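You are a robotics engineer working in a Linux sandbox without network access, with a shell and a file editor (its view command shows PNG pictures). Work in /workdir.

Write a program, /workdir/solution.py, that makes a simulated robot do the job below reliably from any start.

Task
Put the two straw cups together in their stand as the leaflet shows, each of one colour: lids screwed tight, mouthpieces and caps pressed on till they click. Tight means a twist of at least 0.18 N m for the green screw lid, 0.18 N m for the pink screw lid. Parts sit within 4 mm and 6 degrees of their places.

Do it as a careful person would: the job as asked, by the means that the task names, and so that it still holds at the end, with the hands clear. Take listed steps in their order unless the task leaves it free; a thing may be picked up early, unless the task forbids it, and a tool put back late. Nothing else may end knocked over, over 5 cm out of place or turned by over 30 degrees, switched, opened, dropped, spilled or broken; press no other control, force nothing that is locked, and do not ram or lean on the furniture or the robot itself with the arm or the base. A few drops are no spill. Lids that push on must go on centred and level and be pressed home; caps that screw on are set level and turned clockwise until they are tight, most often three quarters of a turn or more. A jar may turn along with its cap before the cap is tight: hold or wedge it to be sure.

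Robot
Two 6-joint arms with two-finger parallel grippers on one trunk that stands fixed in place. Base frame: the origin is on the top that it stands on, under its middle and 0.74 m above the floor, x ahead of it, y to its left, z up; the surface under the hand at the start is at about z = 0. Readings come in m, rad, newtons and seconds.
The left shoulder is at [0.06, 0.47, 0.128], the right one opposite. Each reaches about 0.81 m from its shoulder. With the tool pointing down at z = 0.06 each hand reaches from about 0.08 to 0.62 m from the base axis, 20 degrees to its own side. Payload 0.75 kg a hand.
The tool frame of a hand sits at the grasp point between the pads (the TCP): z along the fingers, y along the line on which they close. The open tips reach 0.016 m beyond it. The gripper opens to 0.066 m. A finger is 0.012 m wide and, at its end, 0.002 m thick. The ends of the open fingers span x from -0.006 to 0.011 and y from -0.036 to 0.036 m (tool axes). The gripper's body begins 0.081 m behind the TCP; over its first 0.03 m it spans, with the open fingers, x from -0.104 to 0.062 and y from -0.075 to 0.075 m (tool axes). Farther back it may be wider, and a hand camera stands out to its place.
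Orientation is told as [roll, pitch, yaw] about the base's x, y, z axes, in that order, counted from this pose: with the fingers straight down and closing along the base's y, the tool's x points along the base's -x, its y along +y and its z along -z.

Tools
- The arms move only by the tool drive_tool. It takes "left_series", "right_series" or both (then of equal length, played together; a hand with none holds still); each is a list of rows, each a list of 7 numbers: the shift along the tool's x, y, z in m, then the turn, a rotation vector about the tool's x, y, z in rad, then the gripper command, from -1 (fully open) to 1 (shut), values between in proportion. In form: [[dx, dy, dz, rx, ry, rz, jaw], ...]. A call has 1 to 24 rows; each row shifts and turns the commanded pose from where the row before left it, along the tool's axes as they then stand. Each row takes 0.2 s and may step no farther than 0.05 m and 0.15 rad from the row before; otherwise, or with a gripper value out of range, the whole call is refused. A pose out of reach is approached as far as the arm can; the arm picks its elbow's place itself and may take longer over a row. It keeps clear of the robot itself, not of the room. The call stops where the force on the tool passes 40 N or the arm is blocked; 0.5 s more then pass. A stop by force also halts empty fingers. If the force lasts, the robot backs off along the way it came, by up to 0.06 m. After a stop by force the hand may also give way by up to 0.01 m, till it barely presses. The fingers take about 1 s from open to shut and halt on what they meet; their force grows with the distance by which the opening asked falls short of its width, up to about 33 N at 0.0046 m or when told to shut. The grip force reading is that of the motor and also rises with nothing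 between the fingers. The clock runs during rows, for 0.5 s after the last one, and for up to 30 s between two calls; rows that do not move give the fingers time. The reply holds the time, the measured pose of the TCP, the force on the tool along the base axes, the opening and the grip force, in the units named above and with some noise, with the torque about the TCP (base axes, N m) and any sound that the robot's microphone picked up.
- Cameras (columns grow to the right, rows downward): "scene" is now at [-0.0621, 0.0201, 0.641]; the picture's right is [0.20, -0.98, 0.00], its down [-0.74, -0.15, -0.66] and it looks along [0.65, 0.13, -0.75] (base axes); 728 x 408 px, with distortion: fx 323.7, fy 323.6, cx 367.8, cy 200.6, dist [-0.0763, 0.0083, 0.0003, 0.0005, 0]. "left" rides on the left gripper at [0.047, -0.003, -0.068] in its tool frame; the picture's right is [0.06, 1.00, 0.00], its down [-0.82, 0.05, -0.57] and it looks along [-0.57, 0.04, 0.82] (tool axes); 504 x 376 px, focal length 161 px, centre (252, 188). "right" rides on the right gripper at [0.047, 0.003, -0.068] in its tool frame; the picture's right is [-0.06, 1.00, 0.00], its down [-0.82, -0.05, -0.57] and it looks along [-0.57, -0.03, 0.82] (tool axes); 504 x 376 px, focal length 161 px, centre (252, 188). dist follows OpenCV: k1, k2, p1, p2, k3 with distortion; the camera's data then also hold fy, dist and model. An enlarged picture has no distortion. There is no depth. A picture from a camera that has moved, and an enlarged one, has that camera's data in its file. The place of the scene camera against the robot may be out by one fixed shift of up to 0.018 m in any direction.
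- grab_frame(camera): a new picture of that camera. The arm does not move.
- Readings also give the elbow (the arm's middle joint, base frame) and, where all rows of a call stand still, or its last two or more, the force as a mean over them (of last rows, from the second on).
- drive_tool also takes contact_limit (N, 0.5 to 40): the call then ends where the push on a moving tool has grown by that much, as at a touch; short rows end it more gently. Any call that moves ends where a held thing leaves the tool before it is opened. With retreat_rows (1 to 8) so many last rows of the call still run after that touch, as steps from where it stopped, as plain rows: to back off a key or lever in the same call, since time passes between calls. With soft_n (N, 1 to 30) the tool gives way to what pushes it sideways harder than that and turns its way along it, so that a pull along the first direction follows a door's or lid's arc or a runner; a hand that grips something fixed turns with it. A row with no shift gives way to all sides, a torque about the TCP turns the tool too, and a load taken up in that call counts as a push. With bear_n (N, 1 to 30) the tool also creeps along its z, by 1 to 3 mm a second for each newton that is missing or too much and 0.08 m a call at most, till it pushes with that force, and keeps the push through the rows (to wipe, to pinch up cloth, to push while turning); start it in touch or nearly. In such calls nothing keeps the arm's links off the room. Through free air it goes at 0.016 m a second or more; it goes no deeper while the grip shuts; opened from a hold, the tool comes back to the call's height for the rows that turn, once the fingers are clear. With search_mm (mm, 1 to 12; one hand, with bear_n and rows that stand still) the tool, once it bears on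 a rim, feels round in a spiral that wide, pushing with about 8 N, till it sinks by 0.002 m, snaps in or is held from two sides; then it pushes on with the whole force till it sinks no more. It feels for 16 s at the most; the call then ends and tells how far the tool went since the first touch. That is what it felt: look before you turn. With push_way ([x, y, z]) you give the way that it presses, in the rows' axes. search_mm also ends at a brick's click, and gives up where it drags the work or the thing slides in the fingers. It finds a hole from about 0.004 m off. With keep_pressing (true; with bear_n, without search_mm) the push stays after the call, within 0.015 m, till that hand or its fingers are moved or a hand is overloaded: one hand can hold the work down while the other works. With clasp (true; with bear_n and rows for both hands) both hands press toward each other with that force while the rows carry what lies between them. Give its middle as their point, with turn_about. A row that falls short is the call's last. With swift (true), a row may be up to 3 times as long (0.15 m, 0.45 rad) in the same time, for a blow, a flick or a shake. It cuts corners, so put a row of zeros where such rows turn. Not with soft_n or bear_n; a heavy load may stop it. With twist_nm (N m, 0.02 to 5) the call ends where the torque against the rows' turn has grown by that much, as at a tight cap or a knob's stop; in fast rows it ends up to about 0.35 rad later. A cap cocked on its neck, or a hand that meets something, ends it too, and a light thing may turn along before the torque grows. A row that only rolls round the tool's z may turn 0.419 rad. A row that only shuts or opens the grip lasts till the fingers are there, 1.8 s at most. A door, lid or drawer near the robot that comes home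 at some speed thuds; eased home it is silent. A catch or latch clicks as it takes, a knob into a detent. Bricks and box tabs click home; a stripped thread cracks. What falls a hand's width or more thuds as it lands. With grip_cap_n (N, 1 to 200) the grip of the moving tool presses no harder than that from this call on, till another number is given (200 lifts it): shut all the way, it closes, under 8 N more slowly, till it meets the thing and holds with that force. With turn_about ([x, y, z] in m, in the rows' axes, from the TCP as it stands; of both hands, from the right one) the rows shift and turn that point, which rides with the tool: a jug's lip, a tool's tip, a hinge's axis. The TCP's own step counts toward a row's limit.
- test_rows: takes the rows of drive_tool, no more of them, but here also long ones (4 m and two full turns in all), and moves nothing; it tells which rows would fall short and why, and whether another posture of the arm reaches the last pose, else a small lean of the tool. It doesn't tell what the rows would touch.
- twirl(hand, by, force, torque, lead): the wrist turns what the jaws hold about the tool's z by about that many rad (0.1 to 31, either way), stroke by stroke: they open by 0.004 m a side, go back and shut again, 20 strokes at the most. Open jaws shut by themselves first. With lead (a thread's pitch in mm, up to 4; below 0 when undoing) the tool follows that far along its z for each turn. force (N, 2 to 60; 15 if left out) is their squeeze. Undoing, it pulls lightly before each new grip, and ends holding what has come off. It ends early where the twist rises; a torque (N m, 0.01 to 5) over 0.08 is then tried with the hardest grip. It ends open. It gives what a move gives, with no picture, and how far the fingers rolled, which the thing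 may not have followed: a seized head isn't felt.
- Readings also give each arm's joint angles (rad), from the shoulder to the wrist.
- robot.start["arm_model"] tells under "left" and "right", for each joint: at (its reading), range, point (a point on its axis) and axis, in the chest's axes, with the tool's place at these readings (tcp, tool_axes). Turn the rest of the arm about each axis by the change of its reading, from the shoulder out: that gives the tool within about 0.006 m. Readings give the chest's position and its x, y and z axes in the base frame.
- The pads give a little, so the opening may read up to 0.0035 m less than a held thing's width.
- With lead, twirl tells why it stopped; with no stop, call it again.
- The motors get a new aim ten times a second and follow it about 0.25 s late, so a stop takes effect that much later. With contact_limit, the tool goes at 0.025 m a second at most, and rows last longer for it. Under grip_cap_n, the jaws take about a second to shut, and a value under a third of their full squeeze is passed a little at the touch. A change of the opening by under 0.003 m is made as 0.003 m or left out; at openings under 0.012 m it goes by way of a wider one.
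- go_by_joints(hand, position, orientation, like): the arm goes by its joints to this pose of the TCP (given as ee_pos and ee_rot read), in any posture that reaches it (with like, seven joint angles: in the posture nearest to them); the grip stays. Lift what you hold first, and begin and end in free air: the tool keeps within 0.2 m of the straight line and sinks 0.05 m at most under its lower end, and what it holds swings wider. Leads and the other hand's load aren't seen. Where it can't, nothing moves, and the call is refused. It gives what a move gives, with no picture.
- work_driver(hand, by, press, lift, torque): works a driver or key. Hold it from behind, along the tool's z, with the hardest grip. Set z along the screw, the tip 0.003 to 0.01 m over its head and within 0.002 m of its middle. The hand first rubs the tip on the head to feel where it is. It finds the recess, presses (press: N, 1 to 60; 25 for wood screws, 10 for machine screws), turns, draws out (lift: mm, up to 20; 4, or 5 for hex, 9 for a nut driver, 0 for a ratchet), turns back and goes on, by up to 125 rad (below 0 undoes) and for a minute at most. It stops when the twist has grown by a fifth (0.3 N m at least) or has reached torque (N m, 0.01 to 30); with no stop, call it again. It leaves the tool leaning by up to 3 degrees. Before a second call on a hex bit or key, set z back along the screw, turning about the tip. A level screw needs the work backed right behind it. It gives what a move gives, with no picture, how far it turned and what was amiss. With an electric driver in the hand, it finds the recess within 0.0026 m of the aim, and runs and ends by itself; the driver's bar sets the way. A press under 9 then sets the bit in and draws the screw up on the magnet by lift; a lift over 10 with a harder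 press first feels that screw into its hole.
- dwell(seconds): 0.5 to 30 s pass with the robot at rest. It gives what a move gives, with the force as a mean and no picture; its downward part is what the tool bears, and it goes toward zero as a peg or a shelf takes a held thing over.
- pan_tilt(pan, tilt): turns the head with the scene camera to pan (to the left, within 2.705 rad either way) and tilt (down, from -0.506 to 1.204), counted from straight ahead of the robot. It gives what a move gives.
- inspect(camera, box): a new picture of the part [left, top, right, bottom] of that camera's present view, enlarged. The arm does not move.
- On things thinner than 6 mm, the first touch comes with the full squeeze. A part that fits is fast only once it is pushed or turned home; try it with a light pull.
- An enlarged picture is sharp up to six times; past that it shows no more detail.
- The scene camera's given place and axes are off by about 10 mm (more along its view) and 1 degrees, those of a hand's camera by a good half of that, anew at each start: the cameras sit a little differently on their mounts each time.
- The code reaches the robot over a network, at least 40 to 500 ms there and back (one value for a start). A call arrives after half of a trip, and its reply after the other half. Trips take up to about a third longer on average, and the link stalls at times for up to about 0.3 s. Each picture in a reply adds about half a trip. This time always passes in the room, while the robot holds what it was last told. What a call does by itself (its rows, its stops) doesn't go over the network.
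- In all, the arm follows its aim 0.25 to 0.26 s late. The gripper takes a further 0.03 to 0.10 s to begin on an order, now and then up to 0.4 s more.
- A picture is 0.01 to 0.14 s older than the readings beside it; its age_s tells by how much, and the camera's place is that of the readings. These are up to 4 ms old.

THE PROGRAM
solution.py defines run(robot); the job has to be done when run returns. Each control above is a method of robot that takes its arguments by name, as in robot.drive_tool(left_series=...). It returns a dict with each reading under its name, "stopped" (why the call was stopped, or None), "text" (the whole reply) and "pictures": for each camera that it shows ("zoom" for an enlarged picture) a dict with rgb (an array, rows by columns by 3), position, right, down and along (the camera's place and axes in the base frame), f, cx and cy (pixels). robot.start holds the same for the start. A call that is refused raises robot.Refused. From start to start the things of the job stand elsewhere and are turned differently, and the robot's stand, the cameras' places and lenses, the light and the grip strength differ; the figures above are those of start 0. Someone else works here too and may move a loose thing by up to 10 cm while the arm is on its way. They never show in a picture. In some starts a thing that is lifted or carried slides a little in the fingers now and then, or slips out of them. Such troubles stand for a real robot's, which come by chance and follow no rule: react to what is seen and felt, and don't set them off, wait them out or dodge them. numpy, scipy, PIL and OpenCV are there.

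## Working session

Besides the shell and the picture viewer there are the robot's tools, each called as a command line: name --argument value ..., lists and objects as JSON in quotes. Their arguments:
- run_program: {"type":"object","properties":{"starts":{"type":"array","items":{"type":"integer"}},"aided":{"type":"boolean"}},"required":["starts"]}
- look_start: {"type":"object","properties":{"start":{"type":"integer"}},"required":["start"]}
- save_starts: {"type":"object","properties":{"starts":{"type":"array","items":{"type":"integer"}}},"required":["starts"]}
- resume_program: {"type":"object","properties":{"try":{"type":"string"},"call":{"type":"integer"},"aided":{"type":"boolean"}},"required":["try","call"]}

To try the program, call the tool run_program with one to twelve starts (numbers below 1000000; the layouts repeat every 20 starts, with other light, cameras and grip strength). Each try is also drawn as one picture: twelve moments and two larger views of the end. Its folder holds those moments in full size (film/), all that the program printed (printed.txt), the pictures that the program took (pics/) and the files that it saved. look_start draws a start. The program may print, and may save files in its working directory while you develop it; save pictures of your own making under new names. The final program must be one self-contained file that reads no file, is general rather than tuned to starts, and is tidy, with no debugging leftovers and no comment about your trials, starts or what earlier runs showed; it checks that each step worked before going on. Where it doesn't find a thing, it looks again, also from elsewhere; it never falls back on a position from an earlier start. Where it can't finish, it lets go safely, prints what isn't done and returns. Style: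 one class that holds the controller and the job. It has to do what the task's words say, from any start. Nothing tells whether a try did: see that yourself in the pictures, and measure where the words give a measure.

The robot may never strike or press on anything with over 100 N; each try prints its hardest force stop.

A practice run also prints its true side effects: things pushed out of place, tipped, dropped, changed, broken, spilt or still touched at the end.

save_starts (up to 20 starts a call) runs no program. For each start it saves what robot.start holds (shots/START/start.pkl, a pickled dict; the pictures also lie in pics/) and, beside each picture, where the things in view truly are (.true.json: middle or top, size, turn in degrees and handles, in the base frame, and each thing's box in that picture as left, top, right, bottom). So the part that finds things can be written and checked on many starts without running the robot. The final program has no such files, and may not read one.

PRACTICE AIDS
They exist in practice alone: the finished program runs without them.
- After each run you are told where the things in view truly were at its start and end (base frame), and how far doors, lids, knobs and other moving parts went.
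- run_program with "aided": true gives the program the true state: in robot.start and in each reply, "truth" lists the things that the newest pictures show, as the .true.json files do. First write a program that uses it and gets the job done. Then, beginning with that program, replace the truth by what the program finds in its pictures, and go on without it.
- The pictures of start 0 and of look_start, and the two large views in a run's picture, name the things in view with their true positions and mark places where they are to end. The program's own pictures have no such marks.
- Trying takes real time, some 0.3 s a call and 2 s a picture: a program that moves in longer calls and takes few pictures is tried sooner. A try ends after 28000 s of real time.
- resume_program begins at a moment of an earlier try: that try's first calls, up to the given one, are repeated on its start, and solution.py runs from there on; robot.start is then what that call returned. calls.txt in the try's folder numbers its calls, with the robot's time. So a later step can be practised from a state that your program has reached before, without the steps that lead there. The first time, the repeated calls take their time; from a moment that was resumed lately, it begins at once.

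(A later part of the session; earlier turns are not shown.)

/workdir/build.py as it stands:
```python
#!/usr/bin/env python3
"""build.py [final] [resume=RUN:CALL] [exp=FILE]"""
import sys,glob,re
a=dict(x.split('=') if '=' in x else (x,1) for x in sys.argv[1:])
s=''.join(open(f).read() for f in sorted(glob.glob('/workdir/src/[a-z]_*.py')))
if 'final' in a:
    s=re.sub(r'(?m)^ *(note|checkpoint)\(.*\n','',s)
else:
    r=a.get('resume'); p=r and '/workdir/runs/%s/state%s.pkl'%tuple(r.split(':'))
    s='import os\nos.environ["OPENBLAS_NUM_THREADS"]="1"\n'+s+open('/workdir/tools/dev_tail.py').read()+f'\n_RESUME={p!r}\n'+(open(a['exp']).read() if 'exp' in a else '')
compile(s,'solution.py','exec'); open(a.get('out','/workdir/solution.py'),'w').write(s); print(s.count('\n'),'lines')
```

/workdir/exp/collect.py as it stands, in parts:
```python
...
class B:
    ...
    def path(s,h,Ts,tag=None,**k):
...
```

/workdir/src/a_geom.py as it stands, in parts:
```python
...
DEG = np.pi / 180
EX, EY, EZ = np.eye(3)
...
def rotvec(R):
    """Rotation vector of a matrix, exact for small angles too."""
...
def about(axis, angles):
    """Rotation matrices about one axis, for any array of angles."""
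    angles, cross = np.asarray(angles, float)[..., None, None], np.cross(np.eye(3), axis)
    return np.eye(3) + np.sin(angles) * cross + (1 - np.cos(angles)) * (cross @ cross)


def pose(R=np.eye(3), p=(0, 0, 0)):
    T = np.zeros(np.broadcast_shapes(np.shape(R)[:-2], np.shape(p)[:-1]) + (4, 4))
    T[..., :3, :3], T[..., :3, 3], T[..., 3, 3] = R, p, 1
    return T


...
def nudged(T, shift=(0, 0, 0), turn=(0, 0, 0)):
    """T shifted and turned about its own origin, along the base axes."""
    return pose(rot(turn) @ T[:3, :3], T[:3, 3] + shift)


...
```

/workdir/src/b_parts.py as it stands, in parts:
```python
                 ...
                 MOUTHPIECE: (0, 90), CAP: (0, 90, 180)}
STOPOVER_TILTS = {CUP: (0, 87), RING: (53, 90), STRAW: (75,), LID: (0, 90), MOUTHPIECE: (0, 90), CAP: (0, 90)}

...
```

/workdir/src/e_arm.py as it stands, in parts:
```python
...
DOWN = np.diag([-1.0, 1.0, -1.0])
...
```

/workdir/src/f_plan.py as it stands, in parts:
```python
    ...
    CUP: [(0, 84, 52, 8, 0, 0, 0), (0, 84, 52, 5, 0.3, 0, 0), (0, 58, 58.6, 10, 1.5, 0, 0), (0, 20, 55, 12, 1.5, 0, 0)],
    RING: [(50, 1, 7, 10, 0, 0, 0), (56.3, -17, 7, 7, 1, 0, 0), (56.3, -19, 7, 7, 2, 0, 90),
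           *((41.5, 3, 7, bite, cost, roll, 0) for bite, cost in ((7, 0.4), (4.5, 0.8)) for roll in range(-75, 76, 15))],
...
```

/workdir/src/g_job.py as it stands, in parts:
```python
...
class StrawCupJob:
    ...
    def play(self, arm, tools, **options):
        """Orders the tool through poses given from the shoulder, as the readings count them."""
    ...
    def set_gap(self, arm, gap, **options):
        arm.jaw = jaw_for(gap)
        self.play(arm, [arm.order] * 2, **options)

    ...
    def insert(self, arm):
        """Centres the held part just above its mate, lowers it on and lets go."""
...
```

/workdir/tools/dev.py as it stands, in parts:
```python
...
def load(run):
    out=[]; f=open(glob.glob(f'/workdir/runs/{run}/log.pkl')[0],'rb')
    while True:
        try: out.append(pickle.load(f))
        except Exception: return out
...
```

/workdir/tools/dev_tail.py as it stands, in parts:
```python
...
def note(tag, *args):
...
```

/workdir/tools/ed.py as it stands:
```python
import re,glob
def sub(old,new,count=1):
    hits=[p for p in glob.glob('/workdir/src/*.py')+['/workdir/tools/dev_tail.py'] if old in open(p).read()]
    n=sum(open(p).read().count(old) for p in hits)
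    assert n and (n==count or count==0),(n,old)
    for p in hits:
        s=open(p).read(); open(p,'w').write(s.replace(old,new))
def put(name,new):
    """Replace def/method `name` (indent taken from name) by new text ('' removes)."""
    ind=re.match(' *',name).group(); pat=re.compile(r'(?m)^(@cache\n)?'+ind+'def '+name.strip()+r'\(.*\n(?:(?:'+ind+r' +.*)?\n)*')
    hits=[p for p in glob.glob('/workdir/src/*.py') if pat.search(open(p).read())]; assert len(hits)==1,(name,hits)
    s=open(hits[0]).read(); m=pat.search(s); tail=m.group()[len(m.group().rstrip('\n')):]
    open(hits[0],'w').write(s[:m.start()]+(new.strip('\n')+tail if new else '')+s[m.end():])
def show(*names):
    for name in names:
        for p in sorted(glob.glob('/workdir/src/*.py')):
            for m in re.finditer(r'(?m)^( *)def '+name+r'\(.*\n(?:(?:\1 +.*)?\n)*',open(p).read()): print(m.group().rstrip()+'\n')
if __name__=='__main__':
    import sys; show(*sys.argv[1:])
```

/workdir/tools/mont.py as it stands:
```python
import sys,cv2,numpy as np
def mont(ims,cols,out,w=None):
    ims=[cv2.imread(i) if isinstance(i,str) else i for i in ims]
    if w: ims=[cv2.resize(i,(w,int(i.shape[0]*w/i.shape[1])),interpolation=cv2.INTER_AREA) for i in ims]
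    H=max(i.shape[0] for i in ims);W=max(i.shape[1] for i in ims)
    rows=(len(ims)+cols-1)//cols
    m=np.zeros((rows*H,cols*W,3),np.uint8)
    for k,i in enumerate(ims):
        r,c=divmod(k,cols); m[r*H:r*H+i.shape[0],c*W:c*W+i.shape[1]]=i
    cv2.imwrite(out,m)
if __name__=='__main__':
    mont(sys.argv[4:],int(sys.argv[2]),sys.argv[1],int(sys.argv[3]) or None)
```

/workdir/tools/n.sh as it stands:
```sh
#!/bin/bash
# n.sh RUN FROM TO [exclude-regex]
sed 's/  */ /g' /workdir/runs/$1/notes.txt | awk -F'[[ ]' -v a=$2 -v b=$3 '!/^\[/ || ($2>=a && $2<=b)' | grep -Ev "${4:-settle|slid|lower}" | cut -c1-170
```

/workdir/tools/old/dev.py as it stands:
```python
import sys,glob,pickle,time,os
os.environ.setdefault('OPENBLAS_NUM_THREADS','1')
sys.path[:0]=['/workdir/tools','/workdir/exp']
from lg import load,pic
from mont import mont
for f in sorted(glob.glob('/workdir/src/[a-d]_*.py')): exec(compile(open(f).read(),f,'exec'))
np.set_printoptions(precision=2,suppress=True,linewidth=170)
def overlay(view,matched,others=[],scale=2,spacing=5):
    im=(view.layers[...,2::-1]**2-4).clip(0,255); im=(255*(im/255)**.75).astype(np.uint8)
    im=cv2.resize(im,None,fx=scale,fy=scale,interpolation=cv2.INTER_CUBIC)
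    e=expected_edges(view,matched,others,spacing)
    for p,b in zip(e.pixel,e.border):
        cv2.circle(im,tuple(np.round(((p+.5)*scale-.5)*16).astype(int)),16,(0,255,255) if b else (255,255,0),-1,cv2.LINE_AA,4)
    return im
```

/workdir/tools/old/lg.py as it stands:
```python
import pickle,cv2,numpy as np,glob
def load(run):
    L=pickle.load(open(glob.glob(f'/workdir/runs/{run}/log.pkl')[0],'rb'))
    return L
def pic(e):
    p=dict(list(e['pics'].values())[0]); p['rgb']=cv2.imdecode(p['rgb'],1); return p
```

```bash
cd /workdir && cat > /tmp/e.py <<'EOF'
import sys; sys.path.insert(0,'tools')
from ed import *
sub('''(56.3, -17, 7, 7, 1, 0, 0), (56.3, -19, 7, 7, 2, 0, 90),''','''(56.3, -17, 7, 7, 1, 0, 0), *((56.2, -14, 7, 5, 2, 0, a) for a in (-60, 60, 90)),''')
sub("RING: (53, 90)","RING: (53, 80)")
EOF
python3 /tmp/e.py && cd tools && python3 t13.py 1 30 1 && cd .. && ./build.py
```

```text
handle ring {0: '. . . . . . . . . . . .', 53: '. . . . . . . . .', 180: 's. s. s. s. s. s. ss. s. s.'}
1993 lines
```

run_program --starts '[0,1,2,3,4,5,6,7,8,9]' --aided true

```text
start 0: the program ran to its end; ended at 1157 s after 947 calls; force stops 0; side effects: none; picture: runs/028_start0/film.png
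truly, at the start (base frame, m): green cup middle [0.324, 0.402, 0.055], turned 107.0 degrees; green handle ring middle [0.45, 0.418, 0.016], turned -69.0 degrees; green valve straw middle [0.193, 0.188, 0.021], turned -86.0 degrees; pink cup middle [0.184, 0.047, 0.055], turned 169.0 degrees; pink handle ring middle [0.388, -0.235, 0.039], turned -90.0 degrees; pink valve straw middle [0.455, -0.158, 0.021], turned -55.0 degrees; green screw lid middle [0.101, 0.323, 0.014], turned -161.0 degrees; green mouthpiece middle [0.189, -0.052, 0.017], turned -89.0 degrees; green dust cap middle [0.265, 0.249, 0.031], turned 163.0 degrees; pink screw lid middle [0.225, -0.24, 0.023], turned -90.0 degrees; pink mouthpiece middle [0.285, -0.15, 0.017], turned -94.0 degrees; pink dust cap middle [0.205, -0.087, 0.031], turned 131.0 degrees; yellow t-shirt middle [0.286, 0.668, 0.032], its own corners (two of the hem, then the upper outer ends) [[0.29, 0.589, 0.001], [0.282, 0.661, 0.001], [0.384, 0.717, 0.001], [0.209, 0.613, 0.001]], the middle of its top edge [0.309, 0.752, 0.005], 21% lying open
truly, at the end (base frame, m): green cup middle [0.31, 0.119, 0.065], turned 72.0 degrees; green handle ring middle [0.311, 0.119, 0.074], turned 90.0 degrees; pink cup middle [0.309, -0.018, 0.065], turned 154.0 degrees; pink handle ring middle [0.308, -0.017, 0.074], turned -90.0 degrees; green screw lid middle [0.31, 0.119, 0.111], turned 51.0 degrees; green dust cap middle [0.31, 0.119, 0.145], turned 21.0 degrees; pink screw lid middle [0.309, -0.018, 0.111], turned 9.0 degrees; pink dust cap middle [0.309, -0.018, 0.145], turned -107.0 degrees; yellow t-shirt middle [0.286, 0.668, 0.032], its own corners (two of the hem, then the upper outer ends) [[0.29, 0.589, 0.001], [0.282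, 0.661, 0.001], [0.384, 0.717, 0.001], [0.209, 0.613, 0.001]], the middle of its top edge [0.309, 0.752, 0.005], 21% lying open

start 1: the program ran to its end; ended at 1080 s after 831 calls; force stops 0; side effects: none; picture: runs/028_start1/film.png
truly, at the start (base frame, m): green cup middle [0.116, 0.27, 0.046], turned 154.0 degrees; green handle ring middle [0.298, 0.379, 0.033], turned 167.0 degrees; green valve straw middle [0.273, 0.29, 0.027], turned -33.0 degrees; pink cup middle [0.211, 0.153, 0.055], turned -170.0 degrees; pink handle ring middle [0.388, -0.235, 0.039], turned -90.0 degrees; pink valve straw middle [0.488, -0.218, 0.057], turned 110.0 degrees; green screw lid middle [0.187, 0.035, 0.023], turned -75.0 degrees; green mouthpiece middle [0.211, 0.222, 0.017], turned -75.0 degrees; green dust cap middle [0.499, 0.395, 0.022], turned -19.0 degrees; pink screw lid middle [0.225, -0.24, 0.023], turned -90.0 degrees; pink mouthpiece middle [0.235, -0.07, 0.017], turned -59.0 degrees; pink dust cap middle [0.145, -0.091, 0.022], turned -18.0 degrees; white cup stand middle [0.31, 0.05, 0.024], turned -90.0 degrees; straw cup board middle [0.31, 0.05, 0.044], turned -90.0 degrees; straw cup leaflet middle [0.59, 0.079, 0.133], turned -89.0 degrees
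truly, at the end (base frame, m): green cup middle [0.31, 0.117, 0.065], turned 168.0 degrees; green handle ring middle [0.31, 0.117, 0.074], turned 90.0 degrees; pink cup middle [0.309, -0.019, 0.065], turned -166.0 degrees; pink handle ring middle [0.309, -0.019, 0.074], turned -90.0 degrees; green screw lid middle [0.31, 0.117, 0.111], turned 121.0 degrees; green dust cap middle [0.31, 0.117, 0.145], turned -39.0 degrees; pink screw lid middle [0.309, -0.019, 0.111], turned -2.0 degrees; pink dust cap middle [0.309, -0.019, 0.145], turned -91.0 degrees; yellow t-shirt middle [0.286, 0.668, 0.032], its own corners (two of the hem, then the upper outer ends) [[0.29, 0.589, 0.001], [0.282, 0.661, 0.001], [0.384, 0.717, 0.001], [0.209, 0.613, 0.001]], the middle of its top edge [0.309, 0.752, 0.005], 21% lying open

start 2: the program ran to its end; ended at 998 s after 836 calls; force stops 0; side effects: none; picture: runs/028_start2/film.png
truly, at the start (base frame, m): green cup middle [0.102, 0.156, 0.028], turned -104.0 degrees; green handle ring middle [0.445, 0.428, 0.016], turned 113.0 degrees; green valve straw middle [0.232, 0.294, 0.027], turned -158.0 degrees; pink cup middle [0.413, -0.018, 0.055], turned -100.0 degrees; pink handle ring middle [0.388, -0.235, 0.039], turned -90.0 degrees; pink valve straw middle [0.419, -0.101, 0.027], turned 40.0 degrees; green screw lid middle [0.053, 0.219, 0.014], turned -81.0 degrees; green mouthpiece middle [0.233, 0.032, 0.017], turned 14.0 degrees; green dust cap middle [0.183, 0.171, 0.031], turned -114.0 degrees; pink screw lid middle [0.225, -0.24, 0.023], turned -90.0 degrees; pink mouthpiece middle [0.272, 0.227, 0.017], turned -11.0 degrees; pink dust cap middle [0.132, -0.076, 0.022], turned 9.0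 degrees; white cup stand middle [0.31, 0.05, 0.024], turned -90.0 degrees; straw cup board middle [0.31, 0.05, 0.044], turned -90.0 degrees; straw cup leaflet middle [0.592, 0.063, 0.133], turned -89.0 degrees
truly, at the end (base frame, m): green cup middle [0.31, 0.119, 0.065], turned 65.0 degrees; green handle ring middle [0.309, 0.119, 0.074], turned -91.0 degrees; pink cup middle [0.308, -0.019, 0.065], turned -86.0 degrees; pink handle ring middle [0.308, -0.019, 0.074], turned -91.0 degrees; green screw lid middle [0.31, 0.119, 0.111], turned 131.0 degrees; green dust cap middle [0.31, 0.119, 0.145], turned 89.0 degrees; pink screw lid middle [0.308, -0.019, 0.111], turned 9.0 degrees; pink dust cap middle [0.308, -0.019, 0.145], turned -34.0 degrees; yellow t-shirt middle [0.286, 0.668, 0.032], its own corners (two of the hem, then the upper outer ends) [[0.29, 0.589, 0.001], [0.282, 0.661, 0.001], [0.384, 0.717, 0.001], [0.209, 0.613, 0.001]], the middle of its top edge [0.309, 0.752, 0.005], 21% lying open

start 3: the program ran to its end; ended at 1254 s after 858 calls; force stops 0; side effects: none; picture: runs/028_start3/film.png
truly, at the start (base frame, m): green cup middle [0.306, 0.327, 0.055], turned -19.0 degrees; green handle ring middle [0.405, 0.464, 0.022], turned 86.0 degrees; green valve straw middle [0.24, -0.028, 0.021], turned 110.0 degrees; pink cup middle [0.1, -0.014, 0.046], turned -154.0 degrees; pink handle ring middle [0.438, -0.185, 0.039], turned -90.0 degrees; pink valve straw middle [0.458, 0.025, 0.027], turned 118.0 degrees; green screw lid middle [0.24, 0.155, 0.023], turned -169.0 degrees; green mouthpiece middle [0.515, 0.128, 0.008], turned 5.0 degrees; green dust cap middle [0.468, 0.235, 0.031], turned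 24.0 degrees; pink screw lid middle [0.275, -0.19, 0.023], turned -90.0 degrees; pink mouthpiece middle [0.196, 0.236, 0.008], turned 143.0 degrees; pink dust cap middle [0.344, -0.405, 0.022], turned -78.0 degrees; white cup stand middle [0.36, 0.1, 0.024], turned -90.0 degrees; straw cup board middle [0.36, 0.1, 0.044], turned -90.0 degrees; straw cup leaflet middle [0.635, 0.1, 0.133], turned -90.0 degrees
truly, at the end (base frame, m): green cup middle [0.361, 0.169, 0.065], turned -36.0 degrees; green handle ring middle [0.361, 0.169, 0.074], turned 90.0 degrees; pink cup middle [0.36, 0.033, 0.065], turned -129.0 degrees; pink handle ring middle [0.359, 0.033, 0.074], turned -91.0 degrees; green screw lid middle [0.361, 0.169, 0.111], turned 22.0 degrees; green dust cap middle [0.361, 0.169, 0.145], turned 69.0 degrees; pink screw lid middle [0.36, 0.033, 0.111], turned 93.0 degrees; pink dust cap middle [0.36, 0.033, 0.145], turned -80.0 degrees; yellow t-shirt middle [0.336, 0.718, 0.032], its own corners (two of the hem, then the upper outer ends) [[0.34, 0.639, 0.001], [0.332, 0.711, 0.001], [0.434, 0.767, 0.001], [0.259, 0.663, 0.001]], the middle of its top edge [0.359, 0.802, 0.005], 21% lying open

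start 4: the program ran to its end; ended at 1402 s after 950 calls; force stops 0; side effects: none; picture: runs/028_start4/film.png
truly, at the start (base frame, m): green cup middle [0.127, 0.084, 0.046], turned 166.0 degrees; green handle ring middle [0.394, 0.351, 0.028], turned -120.0 degrees; green valve straw middle [0.475, 0.227, 0.024], turned -75.0 degrees; pink cup middle [0.463, -0.036, 0.055], turned 121.0 degrees; pink handle ring middle [0.438, -0.285, 0.039], turned -90.0 degrees; pink valve straw middle [0.162, -0.205, 0.057], turned 94.0 degrees; green screw lid middle [0.275, 0.29, 0.023], turned -90.0 degrees; green mouthpiece middle [0.476, -0.125, 0.017], turned -65.0 degrees; green dust cap middle [0.526, 0.322, 0.025], turned -36.0 degrees; pink screw lid middle [0.275, -0.29, 0.023], turned -90.0 degrees; pink mouthpiece middle [0.26, 0.028, 0.017], turned -2.0 degrees; pink dust cap middle [0.224, -0.026, 0.031], turned -68.0 degrees; white cup stand middle [0.36, 0.0, 0.024], turned -90.0 degrees; straw cup board middle [0.36, 0.0, 0.044], turned -90.0 degrees; straw cup leaflet middle [0.637, 0.003, 0.133], turned -90.0 degrees
truly, at the end (base frame, m): green cup middle [0.359, 0.069, 0.065], turned -164.0 degrees; green handle ring middle [0.359, 0.069, 0.074], turned -90.0 degrees; pink cup middle [0.358, -0.068, 0.065], turned 124.0 degrees; pink handle ring middle [0.36, -0.068, 0.074], turned -87.0 degrees; green screw lid middle [0.359, 0.069, 0.111], turned 65.0 degrees; green dust cap middle [0.359, 0.069, 0.145], turned 75.0 degrees; pink screw lid middle [0.358, -0.068, 0.111], turned 101.0 degrees; pink mouthpiece middle [0.359, -0.068, 0.146], turned -87.0 degrees; pink dust cap middle [0.11, 0.348, 0.022], turned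 -74.0 degrees; yellow t-shirt middle [0.336, 0.618, 0.032], its own corners (two of the hem, then the upper outer ends) [[0.34, 0.539, 0.001], [0.332, 0.611, 0.001], [0.434, 0.667, 0.001], [0.259, 0.563, 0.001]], the middle of its top edge [0.359, 0.702, 0.005], 21% lying open
Not done: the pink dust cap (something is in the way to the pink dust cap).

start 5: the program ran to its end; ended at 1130 s after 872 calls; force stops 0; side effects: none; picture: runs/028_start5/film.png
truly, at the start (base frame, m): green cup middle [0.256, 0.002, 0.055], turned 38.0 degrees; green handle ring middle [0.459, 0.324, 0.028], turned 4.0 degrees; green valve straw middle [0.195, 0.217, 0.057], turned 178.0 degrees; pink cup middle [0.479, 0.003, 0.055], turned -170.0 degrees; pink handle ring middle [0.438, -0.185, 0.039], turned -90.0 degrees; pink valve straw middle [0.215, 0.114, 0.057], turned -175.0 degrees; green screw lid middle [0.09, 0.262, 0.014], turned 139.0 degrees; green mouthpiece middle [0.461, 0.164, 0.017], turned 122.0 degrees; green dust cap middle [0.302, 0.329, 0.031], turned 26.0 degrees; pink screw lid middle [0.275, -0.19, 0.023], turned -90.0 degrees; pink mouthpiece middle [0.179, -0.064, 0.008], turned -88.0 degrees; pink dust cap middle [0.325, -0.118, 0.031], turned -76.0 degrees; white cup stand middle [0.36, 0.1, 0.024], turned -90.0 degrees; straw cup board middle [0.36, 0.1, 0.044], turned -90.0 degrees; straw cup leaflet middle [0.637, 0.11, 0.133], turned -92.0 degrees
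truly, at the end (base frame, m): green cup middle [0.359, 0.169, 0.065], turned 63.0 degrees; green handle ring middle [0.359, 0.169, 0.074], turned -92.0 degrees; pink cup middle [0.359, 0.033, 0.065], turned -160.0 degrees; pink handle ring middle [0.359, 0.033, 0.074], turned -90.0 degrees; green screw lid middle [0.359, 0.169, 0.111], turned -3.0 degrees; green dust cap middle [0.359, 0.169, 0.145], turned 66.0 degrees; pink screw lid middle [0.359, 0.033, 0.111], turned 144.0 degrees; pink dust cap middle [0.359, 0.033, 0.145], turned -134.0 degrees; yellow t-shirt middle [0.336, 0.718, 0.032], its own corners (two of the hem, then the upper outer ends) [[0.34, 0.639, 0.001], [0.332, 0.711, 0.001], [0.434, 0.767, 0.001], [0.259, 0.663, 0.001]], the middle of its top edge [0.359, 0.802, 0.005], 21% lying open

start 6: the program ran to its end; ended at 1026 s after 846 calls; force stops 0; side effects: none; picture: runs/028_start6/film.png
truly, at the start (base frame, m): green cup middle [0.259, 0.003, 0.055], turned -22.0 degrees; green handle ring middle [0.451, 0.439, 0.019], turned -171.0 degrees; green valve straw middle [0.265, 0.375, 0.027], turned 8.0 degrees; pink cup middle [0.25, -0.095, 0.055], turned -135.0 degrees; pink handle ring middle [0.438, -0.185, 0.039], turned -90.0 degrees; pink valve straw middle [0.498, 0.006, 0.021], turned 24.0 degrees; green screw lid middle [0.1, 0.269, 0.014], turned 164.0 degrees; green mouthpiece middle [0.484, 0.234, 0.017], turned 40.0 degrees; green dust cap middle [0.366, 0.27, 0.031], turned 113.0 degrees; pink screw lid middle [0.275, -0.19, 0.023], turned -90.0 degrees; pink mouthpiece middle [0.458, 0.05, 0.017], turned -40.0 degrees; pink dust cap middle [0.423, -0.337, 0.022], turned 143.0 degrees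; white cup stand middle [0.36, 0.1, 0.024], turned -90.0 degrees; straw cup board middle [0.36, 0.1, 0.044], turned -90.0 degrees; straw cup leaflet middle [0.635, 0.1, 0.133], turned -90.0 degrees
truly, at the end (base frame, m): green cup middle [0.358, 0.169, 0.065], turned -4.0 degrees; green handle ring middle [0.359, 0.169, 0.074], turned 90.0 degrees; pink cup middle [0.359, 0.033, 0.065], turned -135.0 degrees; pink handle ring middle [0.359, 0.034, 0.074], turned -90.0 degrees; green screw lid middle [0.358, 0.169, 0.111], turned 12.0 degrees; green dust cap middle [0.358, 0.169, 0.145], turned 80.0 degrees; pink screw lid middle [0.359, 0.033, 0.111], turned 91.0 degrees; pink dust cap middle [0.359, 0.033, 0.145], turned 11.0 degrees; yellow t-shirt middle [0.336, 0.718, 0.032], its own corners (two of the hem, then the upper outer ends) [[0.34, 0.639, 0.001], [0.332, 0.711, 0.001], [0.434, 0.767, 0.001], [0.259, 0.663, 0.001]], the middle of its top edge [0.359, 0.802, 0.005], 21% lying open

start 7: the program ran to its end; ended at 1281 s after 871 calls; force stops 0; side effects: none; picture: runs/028_start7/film.png
truly, at the start (base frame, m): green cup middle [0.461, 0.121, 0.055], turned -112.0 degrees; green handle ring middle [0.403, 0.243, 0.033], turned -16.0 degrees; green valve straw middle [0.186, 0.091, 0.057], turned 85.0 degrees; pink cup middle [0.227, -0.291, 0.055], turned -124.0 degrees; pink handle ring middle [0.438, -0.385, 0.039], turned -90.0 degrees; pink valve straw middle [0.464, -0.207, 0.025], turned -107.0 degrees; green screw lid middle [0.28, 0.113, 0.023], turned -124.0 degrees; green mouthpiece middle [0.452, -0.144, 0.017], turned 95.0 degrees; green dust cap middle [0.246, 0.007, 0.031], turned 167.0 degrees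; pink screw lid middle [0.275, -0.39, 0.023], turned -90.0 degrees; pink mouthpiece middle [0.53, -0.273, 0.008], turned -150.0 degrees; pink dust cap middle [0.477, -0.066, 0.031], turned 132.0 degrees; white cup stand middle [0.36, -0.1, 0.024], turned -90.0 degrees; straw cup board middle [0.36, -0.1, 0.044], turned -90.0 degrees; straw cup leaflet middle [0.642, -0.082, 0.133], turned -91.0 degrees
truly, at the end (base frame, m): green cup middle [0.36, -0.034, 0.065], turned -101.0 degrees; green handle ring middle [0.36, -0.034, 0.074], turned -90.0 degrees; pink cup middle [0.36, -0.168, 0.065], turned -129.0 degrees; pink handle ring middle [0.36, -0.168, 0.074], turned -90.0 degrees; green screw lid middle [0.36, -0.034, 0.111], turned 69.0 degrees; green dust cap middle [0.36, -0.034, 0.145], turned 43.0 degrees; pink screw lid middle [0.36, -0.168, 0.111], turned 107.0 degrees; pink mouthpiece middle [0.36, -0.169, 0.146], turned -34.0 degrees; pink dust cap middle [0.36, -0.168, 0.145], turned -8.0 degrees; yellow t-shirt middle [0.336, 0.518, 0.032], its own corners (two of the hem, then the upper outer ends) [[0.34, 0.439, 0.001], [0.332, 0.511, 0.001], [0.434, 0.567, 0.001], [0.259, 0.463, 0.001]], the middle of its top edge [0.359, 0.602, 0.005], 21% lying open

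start 8: the program ran to its end; ended at 996 s after 854 calls; force stops 0; side effects: none; picture: runs/028_start8/film.png
truly, at the start (base frame, m): green cup middle [0.105, 0.144, 0.046], turned -148.0 degrees; green handle ring middle [0.446, 0.407, 0.024], turned -65.0 degrees; green valve straw middle [0.363, 0.434, 0.021], turned 6.0 degrees; pink cup middle [0.079, -0.113, 0.028], turned 87.0 degrees; pink handle ring middle [0.388, -0.235, 0.039], turned -90.0 degrees; pink valve straw middle [0.485, -0.253, 0.057], turned -62.0 degrees; green screw lid middle [0.287, 0.243, 0.023], turned 23.0 degrees; green mouthpiece middle [0.313, -0.128, 0.017], turned 143.0 degrees; green dust cap middle [0.427, 0.051, 0.031], turned 156.0 degrees; pink screw lid middle [0.225, -0.24, 0.023], turned -90.0 degrees; pink mouthpiece middle [0.205, -0.18, 0.017], turned 73.0 degrees; pink dust cap middle [0.404, -0.06, 0.031], turned 119.0 degrees; white cup stand middle [0.31, 0.05, 0.024], turned -90.0 degrees; straw cup board middle [0.31, 0.05, 0.044], turned -90.0 degrees; straw cup leaflet middle [0.59, 0.061, 0.133], turned -91.0 degrees
truly, at the end (base frame, m): green cup middle [0.311, 0.119, 0.065], turned -126.0 degrees; green handle ring middle [0.311, 0.119, 0.074], turned -90.0 degrees; pink cup middle [0.309, -0.018, 0.065], turned -39.0 degrees; pink handle ring middle [0.309, -0.018, 0.074], turned -90.0 degrees; green screw lid middle [0.311, 0.119, 0.111], turned -172.0 degrees; green dust cap middle [0.311, 0.119, 0.145], turned 22.0 degrees; pink screw lid middle [0.309, -0.018, 0.111], turned 89.0 degrees; pink mouthpiece middle [0.309, -0.018, 0.147], turned -64.0 degrees; pink dust cap middle [0.309, -0.018, 0.145], turned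 -67.0 degrees; yellow t-shirt middle [0.285, 0.668, 0.032], its own corners (two of the hem, then the upper outer ends) [[0.29, 0.589, 0.001], [0.282, 0.661, 0.001], [0.384, 0.717, 0.001], [0.209, 0.613, 0.001]], the middle of its top edge [0.308, 0.752, 0.005], 21% lying open

start 9: the program ran to its end; ended at 1272 s after 868 calls; force stops 0; side effects: none; picture: runs/028_start9/film.png
truly, at the start (base frame, m): green cup middle [0.267, 0.104, 0.055], turned 98.0 degrees; green handle ring middle [0.546, 0.335, 0.018], turned -38.0 degrees; green valve straw middle [0.465, -0.099, 0.027], turned 139.0 degrees; pink cup middle [0.143, -0.047, 0.028], turned -93.0 degrees; pink handle ring middle [0.438, -0.285, 0.039], turned -90.0 degrees; pink valve straw middle [0.338, -0.177, 0.027], turned -159.0 degrees; green screw lid middle [0.25, 0.248, 0.023], turned -68.0 degrees; green mouthpiece middle [0.201, -0.197, 0.008], turned 136.0 degrees; green dust cap middle [0.348, 0.183, 0.031], turned -108.0 degrees; pink screw lid middle [0.275, -0.29, 0.023], turned -90.0 degrees; pink mouthpiece middle [0.525, -0.18, 0.008], turned -147.0 degrees; pink dust cap middle [0.263, -0.388, 0.022], turned -179.0 degrees; white cup stand middle [0.36, 0.0, 0.024], turned -90.0 degrees; straw cup board middle [0.36, 0.0, 0.044], turned -90.0 degrees; straw cup leaflet middle [0.635, 0.0, 0.133], turned -90.0 degrees
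truly, at the end (base frame, m): green cup middle [0.359, 0.069, 0.065], turned 107.0 degrees; green handle ring middle [0.36, 0.069, 0.074], turned -90.0 degrees; green valve straw middle [0.359, 0.07, 0.088], turned 29.0 degrees; pink cup middle [0.359, -0.068, 0.065], turned 161.0 degrees; pink handle ring middle [0.359, -0.068, 0.074], turned -89.0 degrees; green screw lid middle [0.359, 0.069, 0.111], turned 105.0 degrees; green mouthpiece middle [0.359, 0.07, 0.146], turned -83.0 degrees; green dust cap middle [0.359, 0.069, 0.145], turned 88.0 degrees; pink screw lid middle [0.359, -0.068, 0.111], turned 94.0 degrees; pink dust cap middle [0.359, -0.068, 0.145], turned -69.0 degrees; yellow t-shirt middle [0.336, 0.618, 0.032], its own corners (two of the hem, then the upper outer ends) [[0.34, 0.539, 0.001], [0.332, 0.611, 0.001], [0.434, 0.667, 0.001], [0.259, 0.563, 0.001]], the middle of its top edge [0.359, 0.702, 0.005], 21% lying open
```

```bash
cd /workdir/tools && python3 end.py '028_*'
```

```text
028_start0 t 1157.0 yaw [0.0, 0.0] OK
     [58 o4] TROUBLE the green cup has moved
     [570 o135] plan pink dust cap left 6.80 2.00 2.24 0.53 tilt 30.68 60.00 (STOPOVER [0.1 0.12 0. ] 0.00) 44.20 6
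     [579 o138] put down pink dust cap [ 91. 129.59 31.79]
028_start1 t 1079.8 yaw [0.0, 0.0] OK
028_start2 t 997.8 yaw [-1.0, -1.0] OK
028_start3 t 1253.6 yaw [0.0, -1.0] OK
     [573 o132] TROUBLE something is in the way to the green mouthpiece
028_start4 t 1401.4 yaw [0.0, 3.0] BAD p.cap[-249  416 -123]t90
     [563 o132] TROUBLE the green mouthpiece has moved
     [802 o195] TROUBLE something is in the way to the pink dust cap
     [814 o198] TROUBLE something is in the way to the pink dust cap
     [827 o201] TROUBLE something is in the way to the pink dust cap
     [839 o204] TROUBLE something is in the way to the pink dust cap
     [853 o207] TROUBLE something is in the way to the pink dust cap
     [867 o210] TROUBLE something is in the way to the pink dust cap
     [881 o213] TROUBLE something is in the way to the pink dust cap
     [892 o216] TROUBLE something is in the way to the pink dust cap
     [904 o219] TROUBLE something is in the way to the pink dust cap
     [918 o222] TROUBLE something is in the way to the pink dust cap
     [933 o225] TROUBLE something is in the way to the pink dust cap
     [946 o228] TROUBLE something is in the way to the pink dust cap
028_start5 t 1130.1 yaw [-2.0, 0.0] OK
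     [570 o132] TROUBLE the fingers missed the green mouthpiece
028_start6 t 1026.2 yaw [0.0, 0.0] OK
028_start7 t 1280.5 yaw [0.0, 0.0] OK
     [56 o4] TROUBLE the green cup has moved
028_start8 t 995.8 yaw [0.0, 0.0] OK
028_start9 t 1272.1 yaw [0.0, 1.0] OK
     [471 o111] TROUBLE the pink screw lid has slipped out
```

```bash
cd /workdir && tools/n.sh 028_start4 780 870 | cut -c1-170 | head -70; grep -n "pink dust cap" runs/028_start4/notes.txt | head
```

```text
[782 o190] press [-0.29 -0.17 -1.13] (5.70 -6.00 13.20) 12.20
[783 o190] press [-0.18 -0.17 -1.13] (3.20 -3.60 14.00) 12.20
[784 o190] press [ 0. -0.36 -1.13] (0.90 0.00 15.50) 12.20
[785 o190] press [ 0.51 -0.62 -0.93] (-2.60 4.60 15.80) 12.20
[786 o190] HEARD snap
[786 o190] press [-0.28 -0.5 -0.13] (2.40 -2.70 25.10) 12.20
[791 o192] measure [ 0.34 0.15 0.52 0. 0.03 -0.12] green dust cap 0.92 78 0.83 149 
[791 o192] off green dust cap [-0.13 -0. -1.19] 0.15 0.00 mate [ 0.38 68.84 98.23] 0.26
[792 o192] handles -0.27 (42 -35 -55 -55 -51 -45 -22 -3 6 6 6 6 7 -3 -30 -44 -48 44)
[792 o192] checkpoint 1134.50
[797 o192] stand [-0.18 -0.05 -0. -0. -0. 0.08]
[797 o193] plan pink dust cap left 1.53 0.40 0.78 0.75 tilt 44.89 50.00 44.40 57.40 0
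[800 o195] measure [ 0.34 -0.11 -0.19 -0.02 0.05 -0.07] pink dust cap 0.99 78 0.65 26 
[800 o195] pick moved [-0.12 -0.49 0.45 0.07 -0.76 -0.98] 6.02 6.41
[802 o195] TROUBLE something is in the way to the pink dust cap
[805 o195] checkpoint 1156.60
[810 o195] stand [-0.18 -0.05 -0. -0. -0. 0.07]
[810 o196] plan pink dust cap left 1.78 1.00 1.41 0.37 tilt 44.23 50.00 44.20 57.20 0
[813 o198] measure [ 0.37 0.58 0.79 0.03 -0.03 0.01] pink dust cap 0.99 77 0.63 19 
[813 o198] pick moved [ 0.04 -0.05 0.17 -0.06 0.07 -0.47] 5.76 5.96
[814 o198] TROUBLE something is in the way to the pink dust cap
[817 o198] checkpoint 1173.80
[822 o198] stand [-0.16 -0.05 -0. -0. -0. 0.07]
[822 o199] plan pink dust cap left 2.62 0.40 2.24 0.39 tilt 44.33 50.00 44.40 57.40 0
[825 o201] measure [ 0.29 -0.12 0.13 -0. 0.06 -0. ] pink dust cap 0.99 75 0.73 26 
[825 o201] pick moved [ 0.04 -0.28 0.22 0.01 -0.26 -0.72] 6.49 6.70
[827 o201] TROUBLE something is in the way to the pink dust cap
[830 o201] checkpoint 1192.80
[835 o201] stand [-0.15 -0.05 -0. -0. -0. 0.07]
[835 o202] plan pink dust cap left 3.64 1.00 3.14 0.50 tilt 44.13 50.00 44.20 57.20 0
[838 o204] measure [0.5 0.02 0.16 0.01 0.09 0.04] pink dust cap 0.97 76 0.70 23 
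[838 o204] pick moved [ 0.03 -0. 0.1 -0.05 0.05 -0.74] 6.04 6.17
[839 o204] TROUBLE something is in the way to the pink dust cap
[842 o204] checkpoint 1210.00
[847 o204] stand [-0.18 -0.05 -0. -0. -0. 0.08]
[847 o205] plan pink dust cap left 4.85 0.40 3.79 1.07 tilt 35.76 60.00 44.40 57.40 0
[851 o207] measure [ 0.1 0.02 0.47 0. -0. 0.13] pink dust cap 0.99 77 0.63 27 
[851 o207] pick moved [ 0.03 -0.19 0.15 0.05 -0.33 -0.68] 6.92 7.08
[853 o207] TROUBLE something is in the way to the pink dust cap
[856 o207] checkpoint 1232.80
[862 o207] stand [-0.16 -0.05 -0. -0. -0. 0.1 ]
[862 o208] plan pink dust cap left 5.36 1.00 4.43 0.93 tilt 27.97 70.00 44.20 57.20 0
[866 o210] measure [ 0.05 -0.1 0.4 -0. 0.01 0.1 ] pink dust cap 0.98 66 0.62 26 
[866 o210] pick moved [ 0.01 0.14 -0.06 0.04 -0.05 -0.87] 6.57 6.51
[867 o210] TROUBLE something is in the way to the pink dust cap
[870 o210] checkpoint 1257.70
12:[8 o0] found pink dust cap [221.91 -25.64  32.04] 94.97 True 0.98 0.00 1.00
71:[107 o15] found pink dust cap [114.68 349.99  22.01] 91.00 True 0.97 0.01 1.00
747:[797 o193] plan pink dust cap left 1.53 0.40 0.78 0.75 tilt 44.89 50.00  44.40 57.40 0
748:[800 o195]   measure [ 0.34 -0.11 -0.19 -0.02  0.05 -0.07] pink dust cap 0.99 78 0.65 26  
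752:[802 o195] TROUBLE something is in the way to the pink dust cap
756:[810 o196] plan pink dust cap left 1.78 1.00 1.41 0.37 tilt 44.23 50.00  44.20 57.20 0
757:[813 o198]   measure [ 0.37  0.58  0.79  0.03 -0.03  0.01] pink dust cap 0.99 77 0.63 19  
760:[814 o198] TROUBLE something is in the way to the pink dust cap
764:[822 o199] plan pink dust cap left 2.62 0.40 2.24 0.39 tilt 44.33 50.00  44.40 57.40 0
765:[825 o201]   measure [ 0.29 -0.12  0.13 -0.    0.06 -0.  ] pink dust cap 0.99 75 0.73 26  
```

```bash
cd /workdir && ls runs/028_start4/o19[3-8]* && python3 tools/mont.py pics/a.png 3 600 runs/028_start4/o19[3-8]*
```

```text
runs/028_start4/o193_stock.jpg
runs/028_start4/o194_m.jpg
runs/028_start4/o195_m.jpg
runs/028_start4/o196_stock.jpg
runs/028_start4/o197_m.jpg
runs/028_start4/o198_m.jpg
```

View /workdir/pics/a.png

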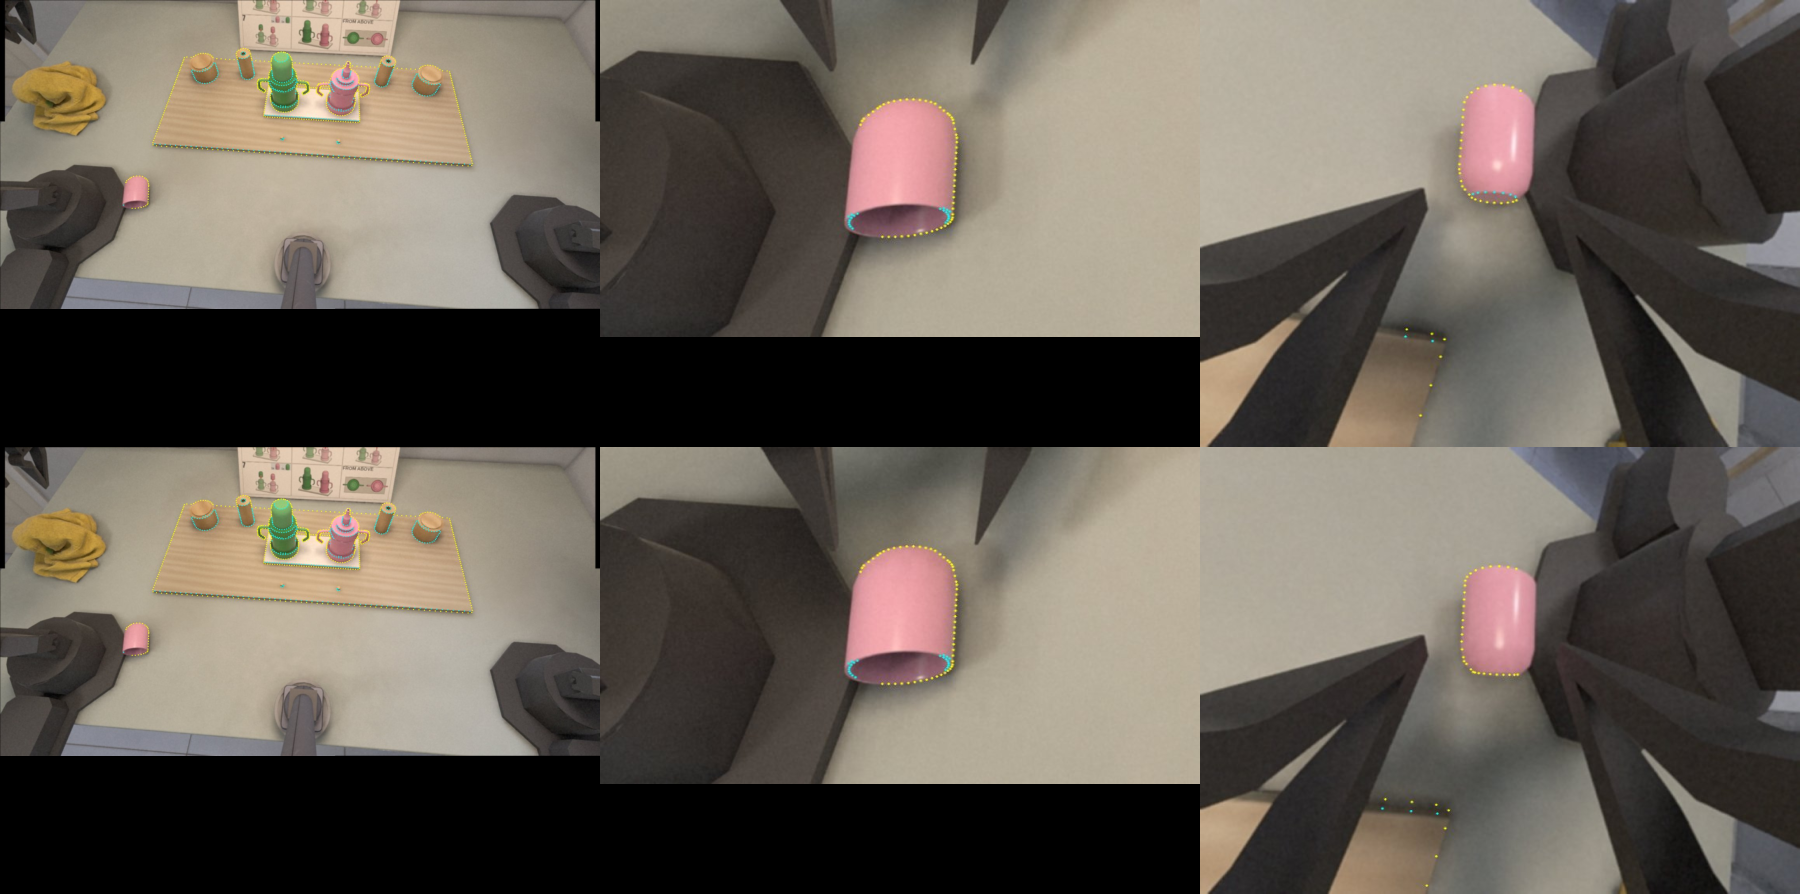

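```bash
cd /workdir && grep -n "^\[80[0-5] \|^\[81[3-5] \|^\[82[5-7] \|^\[9[0-4][0-9] " runs/028_start4/notes.txt | grep -v "checkp\|stand\|measure\|moved"| cut -c1-150; cd tools; python3 - <<'EOF'
from dev import *
L=load('028_start4')
for i in (801,802,814,827):
    n,k,r=L[i]; print(i,n,r['stopped'],r['text'][:700]); print()
EOF
```

```text
750:[801 o195]   slid [-0.54  1.81  0.8   0.2   0.22 -0.  ]
751:[802 o195]   slid [-9.57  3.77 -7.86  0.25  0.17 -0.11]
752:[802 o195] TROUBLE something is in the way to the pink dust cap
753:[805 o195]   slid [-5.85  1.9  -3.68  0.19  0.41  0.  ]
759:[814 o198]   slid [-10.44   1.28 -10.15   0.16   0.26  -0.16]
760:[814 o198] TROUBLE something is in the way to the pink dust cap
767:[826 o201]   slid [-4.3  -1.2  -3.79  0.05  0.2  -0.18]
768:[827 o201]   slid [-14.24   0.23 -14.55   0.08   0.08  -0.03]
769:[827 o201] TROUBLE something is in the way to the pink dust cap
815:[903 o219]   slid [-3.4   3.63 -5.61 -0.02  0.11 -0.47]
816:[904 o219]   slid [-13.58   3.85 -15.22  -0.32  -0.15  -0.12]
817:[904 o219] TROUBLE something is in the way to the pink dust cap
818:[907 o219]   slid [-7.67  1.14 -8.9   0.   -0.05 -0.29]
821:[913 o220] plan pink dust cap left 8.36 1.00 7.40 0.96 tilt 28.16 70.00  44.20 57.20 0
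824:[918 o222]   slid [ -9.86   2.1  -11.32  -0.26   0.39  -0.38]
825:[918 o222] TROUBLE something is in the way to the pink dust cap
826:[921 o222]   slid [-5.36 -0.17 -6.88 -0.22  0.29 -0.34]
829:[927 o223] plan pink dust cap left 9.44 0.40 8.34 1.09 tilt 35.51 60.00  44.40 57.40 0
832:[932 o225]   slid [-2.25 -0.16 -2.58 -0.21  0.09  0.12]
833:[933 o225]   slid [-10.3    2.12 -14.59  -0.25  -0.06   0.18]
834:[933 o225] TROUBLE something is in the way to the pink dust cap
835:[936 o225]   slid [-8.63  2.55 -8.37 -0.05 -0.14 -0.39]
838:[942 o226] plan pink dust cap left 9.92 1.00 9.50 0.41 tilt 43.89 50.00  44.20 57.20 0
841:[946 o228]   slid [-10.54   1.94 -11.61  -0.18   0.23   0.07]
842:[946 o228] TROUBLE something is in the way to the pink dust cap
843:[949 o228]   slid [-6.17 -0.03 -6.93 -0.25  0.18 -0.2 ]
801 drive_tool None time: 1149.8
left_ee_pos: [0.1411, 0.3455, 0.0454]
left_ee_rot: [0.48, 0.668, 0.626]
left_contact_force: [0.6, -0.2, 2.2]
left_torque: [0.09, 0.12, -0.1]
left_finger_gap: 0.0573
left_grasp_force: 0.1
left_joint angles: [0.541, 0.07, 0.0, 2.423, 0.337, 1.405, 0.81]
left_elbow: [0.1292, 0.4291, 0.4231]
right_ee_pos: [0.2827, -0.4683, 0.2863]
right_ee_rot: [0.014, -0.03, -0.026]
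right_contact_force: [0.4, -0.2, -0.3]
right_torque: [-0.03, -0.02, -0.02]
right_finger_gap: 0.0241
right_grasp_force: 0.1
right_joint angles: [-0.003, -0.449, 0.0, 1.812, 0.012, 1.749, 0.024]
right_elbow: [-0.017, -0.4699, 0.424]
left joints allow a turn about the tool's z of: [0.175, 0.0]
chest position: [0.0, -0.0001

802 drive_tool None time: 1151.2
left_ee_pos: [0.1398, 0.3448, 0.0433]
left_ee_rot: [0.48, 0.669, 0.628]
left_contact_force: [1.1, 0.4, 3.8]
left_torque: [0.04, 0.14, -0.11]
left_finger_gap: 0.0573
left_grasp_force: 0.0
left_joint angles: [0.545, 0.073, 0.0, 2.428, 0.34, 1.395, 0.81]
left_elbow: [0.13, 0.4283, 0.423]
left hand out of reach, approached as far as the arm can: row 3 (row 3: the arm would meet the robot's body; short by 0.004 m and 0.0 rad)
right_ee_pos: [0.2827, -0.4683, 0.2863]
right_ee_rot: [0.014, -0.03, -0.026]
right_contact_force: [0.8, 1.1, 0.1]
right_torque: [-0.01, 0.01, 0.0]
right_finger_gap: 0.0241
right_grasp_force: 0.0
right_joint angles: [-0.003, -0.449, 0.0, 1.812, 0.012, 1.749, 0.02

814 drive_tool None time: 1168.4
left_ee_pos: [0.132, 0.3405, 0.055]
left_ee_rot: [0.484, 0.67, 0.629]
left_contact_force: [0.6, -0.4, 2.8]
left_torque: [0.1, 0.16, -0.07]
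left_finger_gap: 0.057
left_grasp_force: 0.2
left_joint angles: [0.576, 0.028, 0.0, 2.431, 0.358, 1.431, 0.843]
left_elbow: [0.1171, 0.433, 0.4259]
left hand out of reach, approached as far as the arm can: row 4 (row 4: the arm would meet the robot's body; short by 0.006 m and 0.0 rad)
right_ee_pos: [0.2827, -0.4683, 0.2863]
right_ee_rot: [0.014, -0.03, -0.026]
right_contact_force: [-0.1, 0.8, -0.3]
right_torque: [0.01, -0.03, 0.02]
right_finger_gap: 0.0241
right_grasp_force: 0.1
right_joint angles: [-0.003, -0.449, 0.0, 1.812, 0.012, 1.749, 

827 drive_tool None time: 1187.3
left_ee_pos: [0.1443, 0.3483, 0.05]
left_ee_rot: [0.484, 0.667, 0.626]
left_contact_force: [0.8, 0.9, 2.5]
left_torque: [0.06, 0.15, -0.02]
left_finger_gap: 0.057
left_grasp_force: 0.1
left_joint angles: [0.529, 0.059, 0.0, 2.412, 0.323, 1.428, 0.81]
left_elbow: [0.1269, 0.431, 0.424]
left hand out of reach, approached as far as the arm can: row 3 (row 3: the arm would meet the robot's body; short by 0.007 m and 0.0 rad)
right_ee_pos: [0.2827, -0.4683, 0.2863]
right_ee_rot: [0.014, -0.03, -0.026]
right_contact_force: [0.6, 0.5, -0.1]
right_torque: [-0.01, -0.02, 0.01]
right_finger_gap: 0.0241
right_grasp_force: 0.1
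right_joint angles: [-0.003, -0.449, 0.0, 1.812, 0.012, 1.749, 0
```

```bash
cd /workdir && cat exp/e3.py | head -20; cat build.py; cat > exp/e4.py <<'EOF'
def _experiment(job):
    arm=job.arms[0]
    def ask(tools,jaw):
        tools=np.array(tools)
        rows=[[*map(float,np.r_[s[:3,3],rotvec(s),jaw])] for s in inverse(np.array([arm.order,*tools[:-1]]))@tools]
        r=job.robot.test_rows(left_series=rows); return {k:v for k,v in r.items() if k!='pictures'}
    job.play(arm,[nudged(arm.order,(0,0,.001))])
    first=True
    for gap in (.066,.0):
      job.set_gap(arm,gap); job.robot.dwell(seconds=1)
      for roll in (0,90):
        for z in (.02,.05):
          for az in (-120,-90,-67,-45,-22,0):
            W=pose(about(EZ,az*DEG))
            r=ask([W@pose(DOWN@about(EZ,roll*DEG),(x,0,z-.128)) for x in (.3,.09)],arm.jaw)
            if first: note(r); first=False
            note(gap*1000,roll,z*1000,az,r['text'].replace('\n',' ')[:260])
EOF
./build.py exp=exp/e4.py
```

```text
def _truth(job,*names):
    return " | ".join(f"{t['name'].split()[-1]} {(np.array(t['centre'])/MM).astype(int)} y{t['yaw']:.0f} t{t['tilt']}" for t in job.reply.get('truth',[]) if t['name'] in names)
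def _state(job,arm,tag):
    r=job.reply
    note(tag,"q6 %.3f lag %.0f"%(arm.reading[5],1000*wrapped(joints_for(arm.order)[5]-arm.reading[5])),"strain",job.strain(arm)/MM,r[arm.side+'_contact_force'],r[arm.side+'_torque'],"gap",arm.gap/MM,r[arm.side+'_grasp_force'],_truth(job,"green cup","green screw lid"))
def _experiment(job):
    lid=job.parts[6]; arm=job.arms[0]
    T=pose(DOWN,apply(lid.pose,EZ*(19.8*MM+TIP)))
    q=joints_for(inverse(arm.stand)@T); q[5]=-2.7; T=arm.stand@links(q)[2]
    job.go_to(arm,T@pose(p=-EZ*0.04))
    job.look_at_seat(arm,lid,2)
    T=pose(T[:3,:3],apply(lid.pose,EZ*(19.8*MM+TIP)))
    job.slide(arm,T@pose(p=-EZ*0.008),0.3); job.settle(arm,T)
    job.set_gap(arm,0,grip_cap_n=25)
    _state(job,arm,"gripped")

    inward=unit((arm.shoulder-arm.pose[:3,3])*(1,1,0)); centre=arm.pose[:3,3].copy()
    def press(F):
        for k in range(14):
            f=job.reply['left_contact_force'][2]
#!/usr/bin/env python3
"""build.py [final] [resume=RUN:CALL] [exp=FILE]"""
import sys,glob,re
a=dict(x.split('=') if '=' in x else (x,1) for x in sys.argv[1:])
s=''.join(open(f).read() for f in sorted(glob.glob('/workdir/src/[a-z]_*.py')))
if 'final' in a:
    s=re.sub(r'(?m)^ *(note|checkpoint)\(.*\n','',s)
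else:
    r=a.get('resume'); p=r and '/workdir/runs/%s/state%s.pkl'%tuple(r.split(':'))
    s='import os\nos.environ["OPENBLAS_NUM_THREADS"]="1"\n'+s+open('/workdir/tools/dev_tail.py').read()+f'\n_RESUME={p!r}\n'+(open(a['exp']).read() if 'exp' in a else '')
compile(s,'solution.py','exec'); open(a.get('out','/workdir/solution.py'),'w').write(s); print(s.count('\n'),'lines')
2010 lines
```

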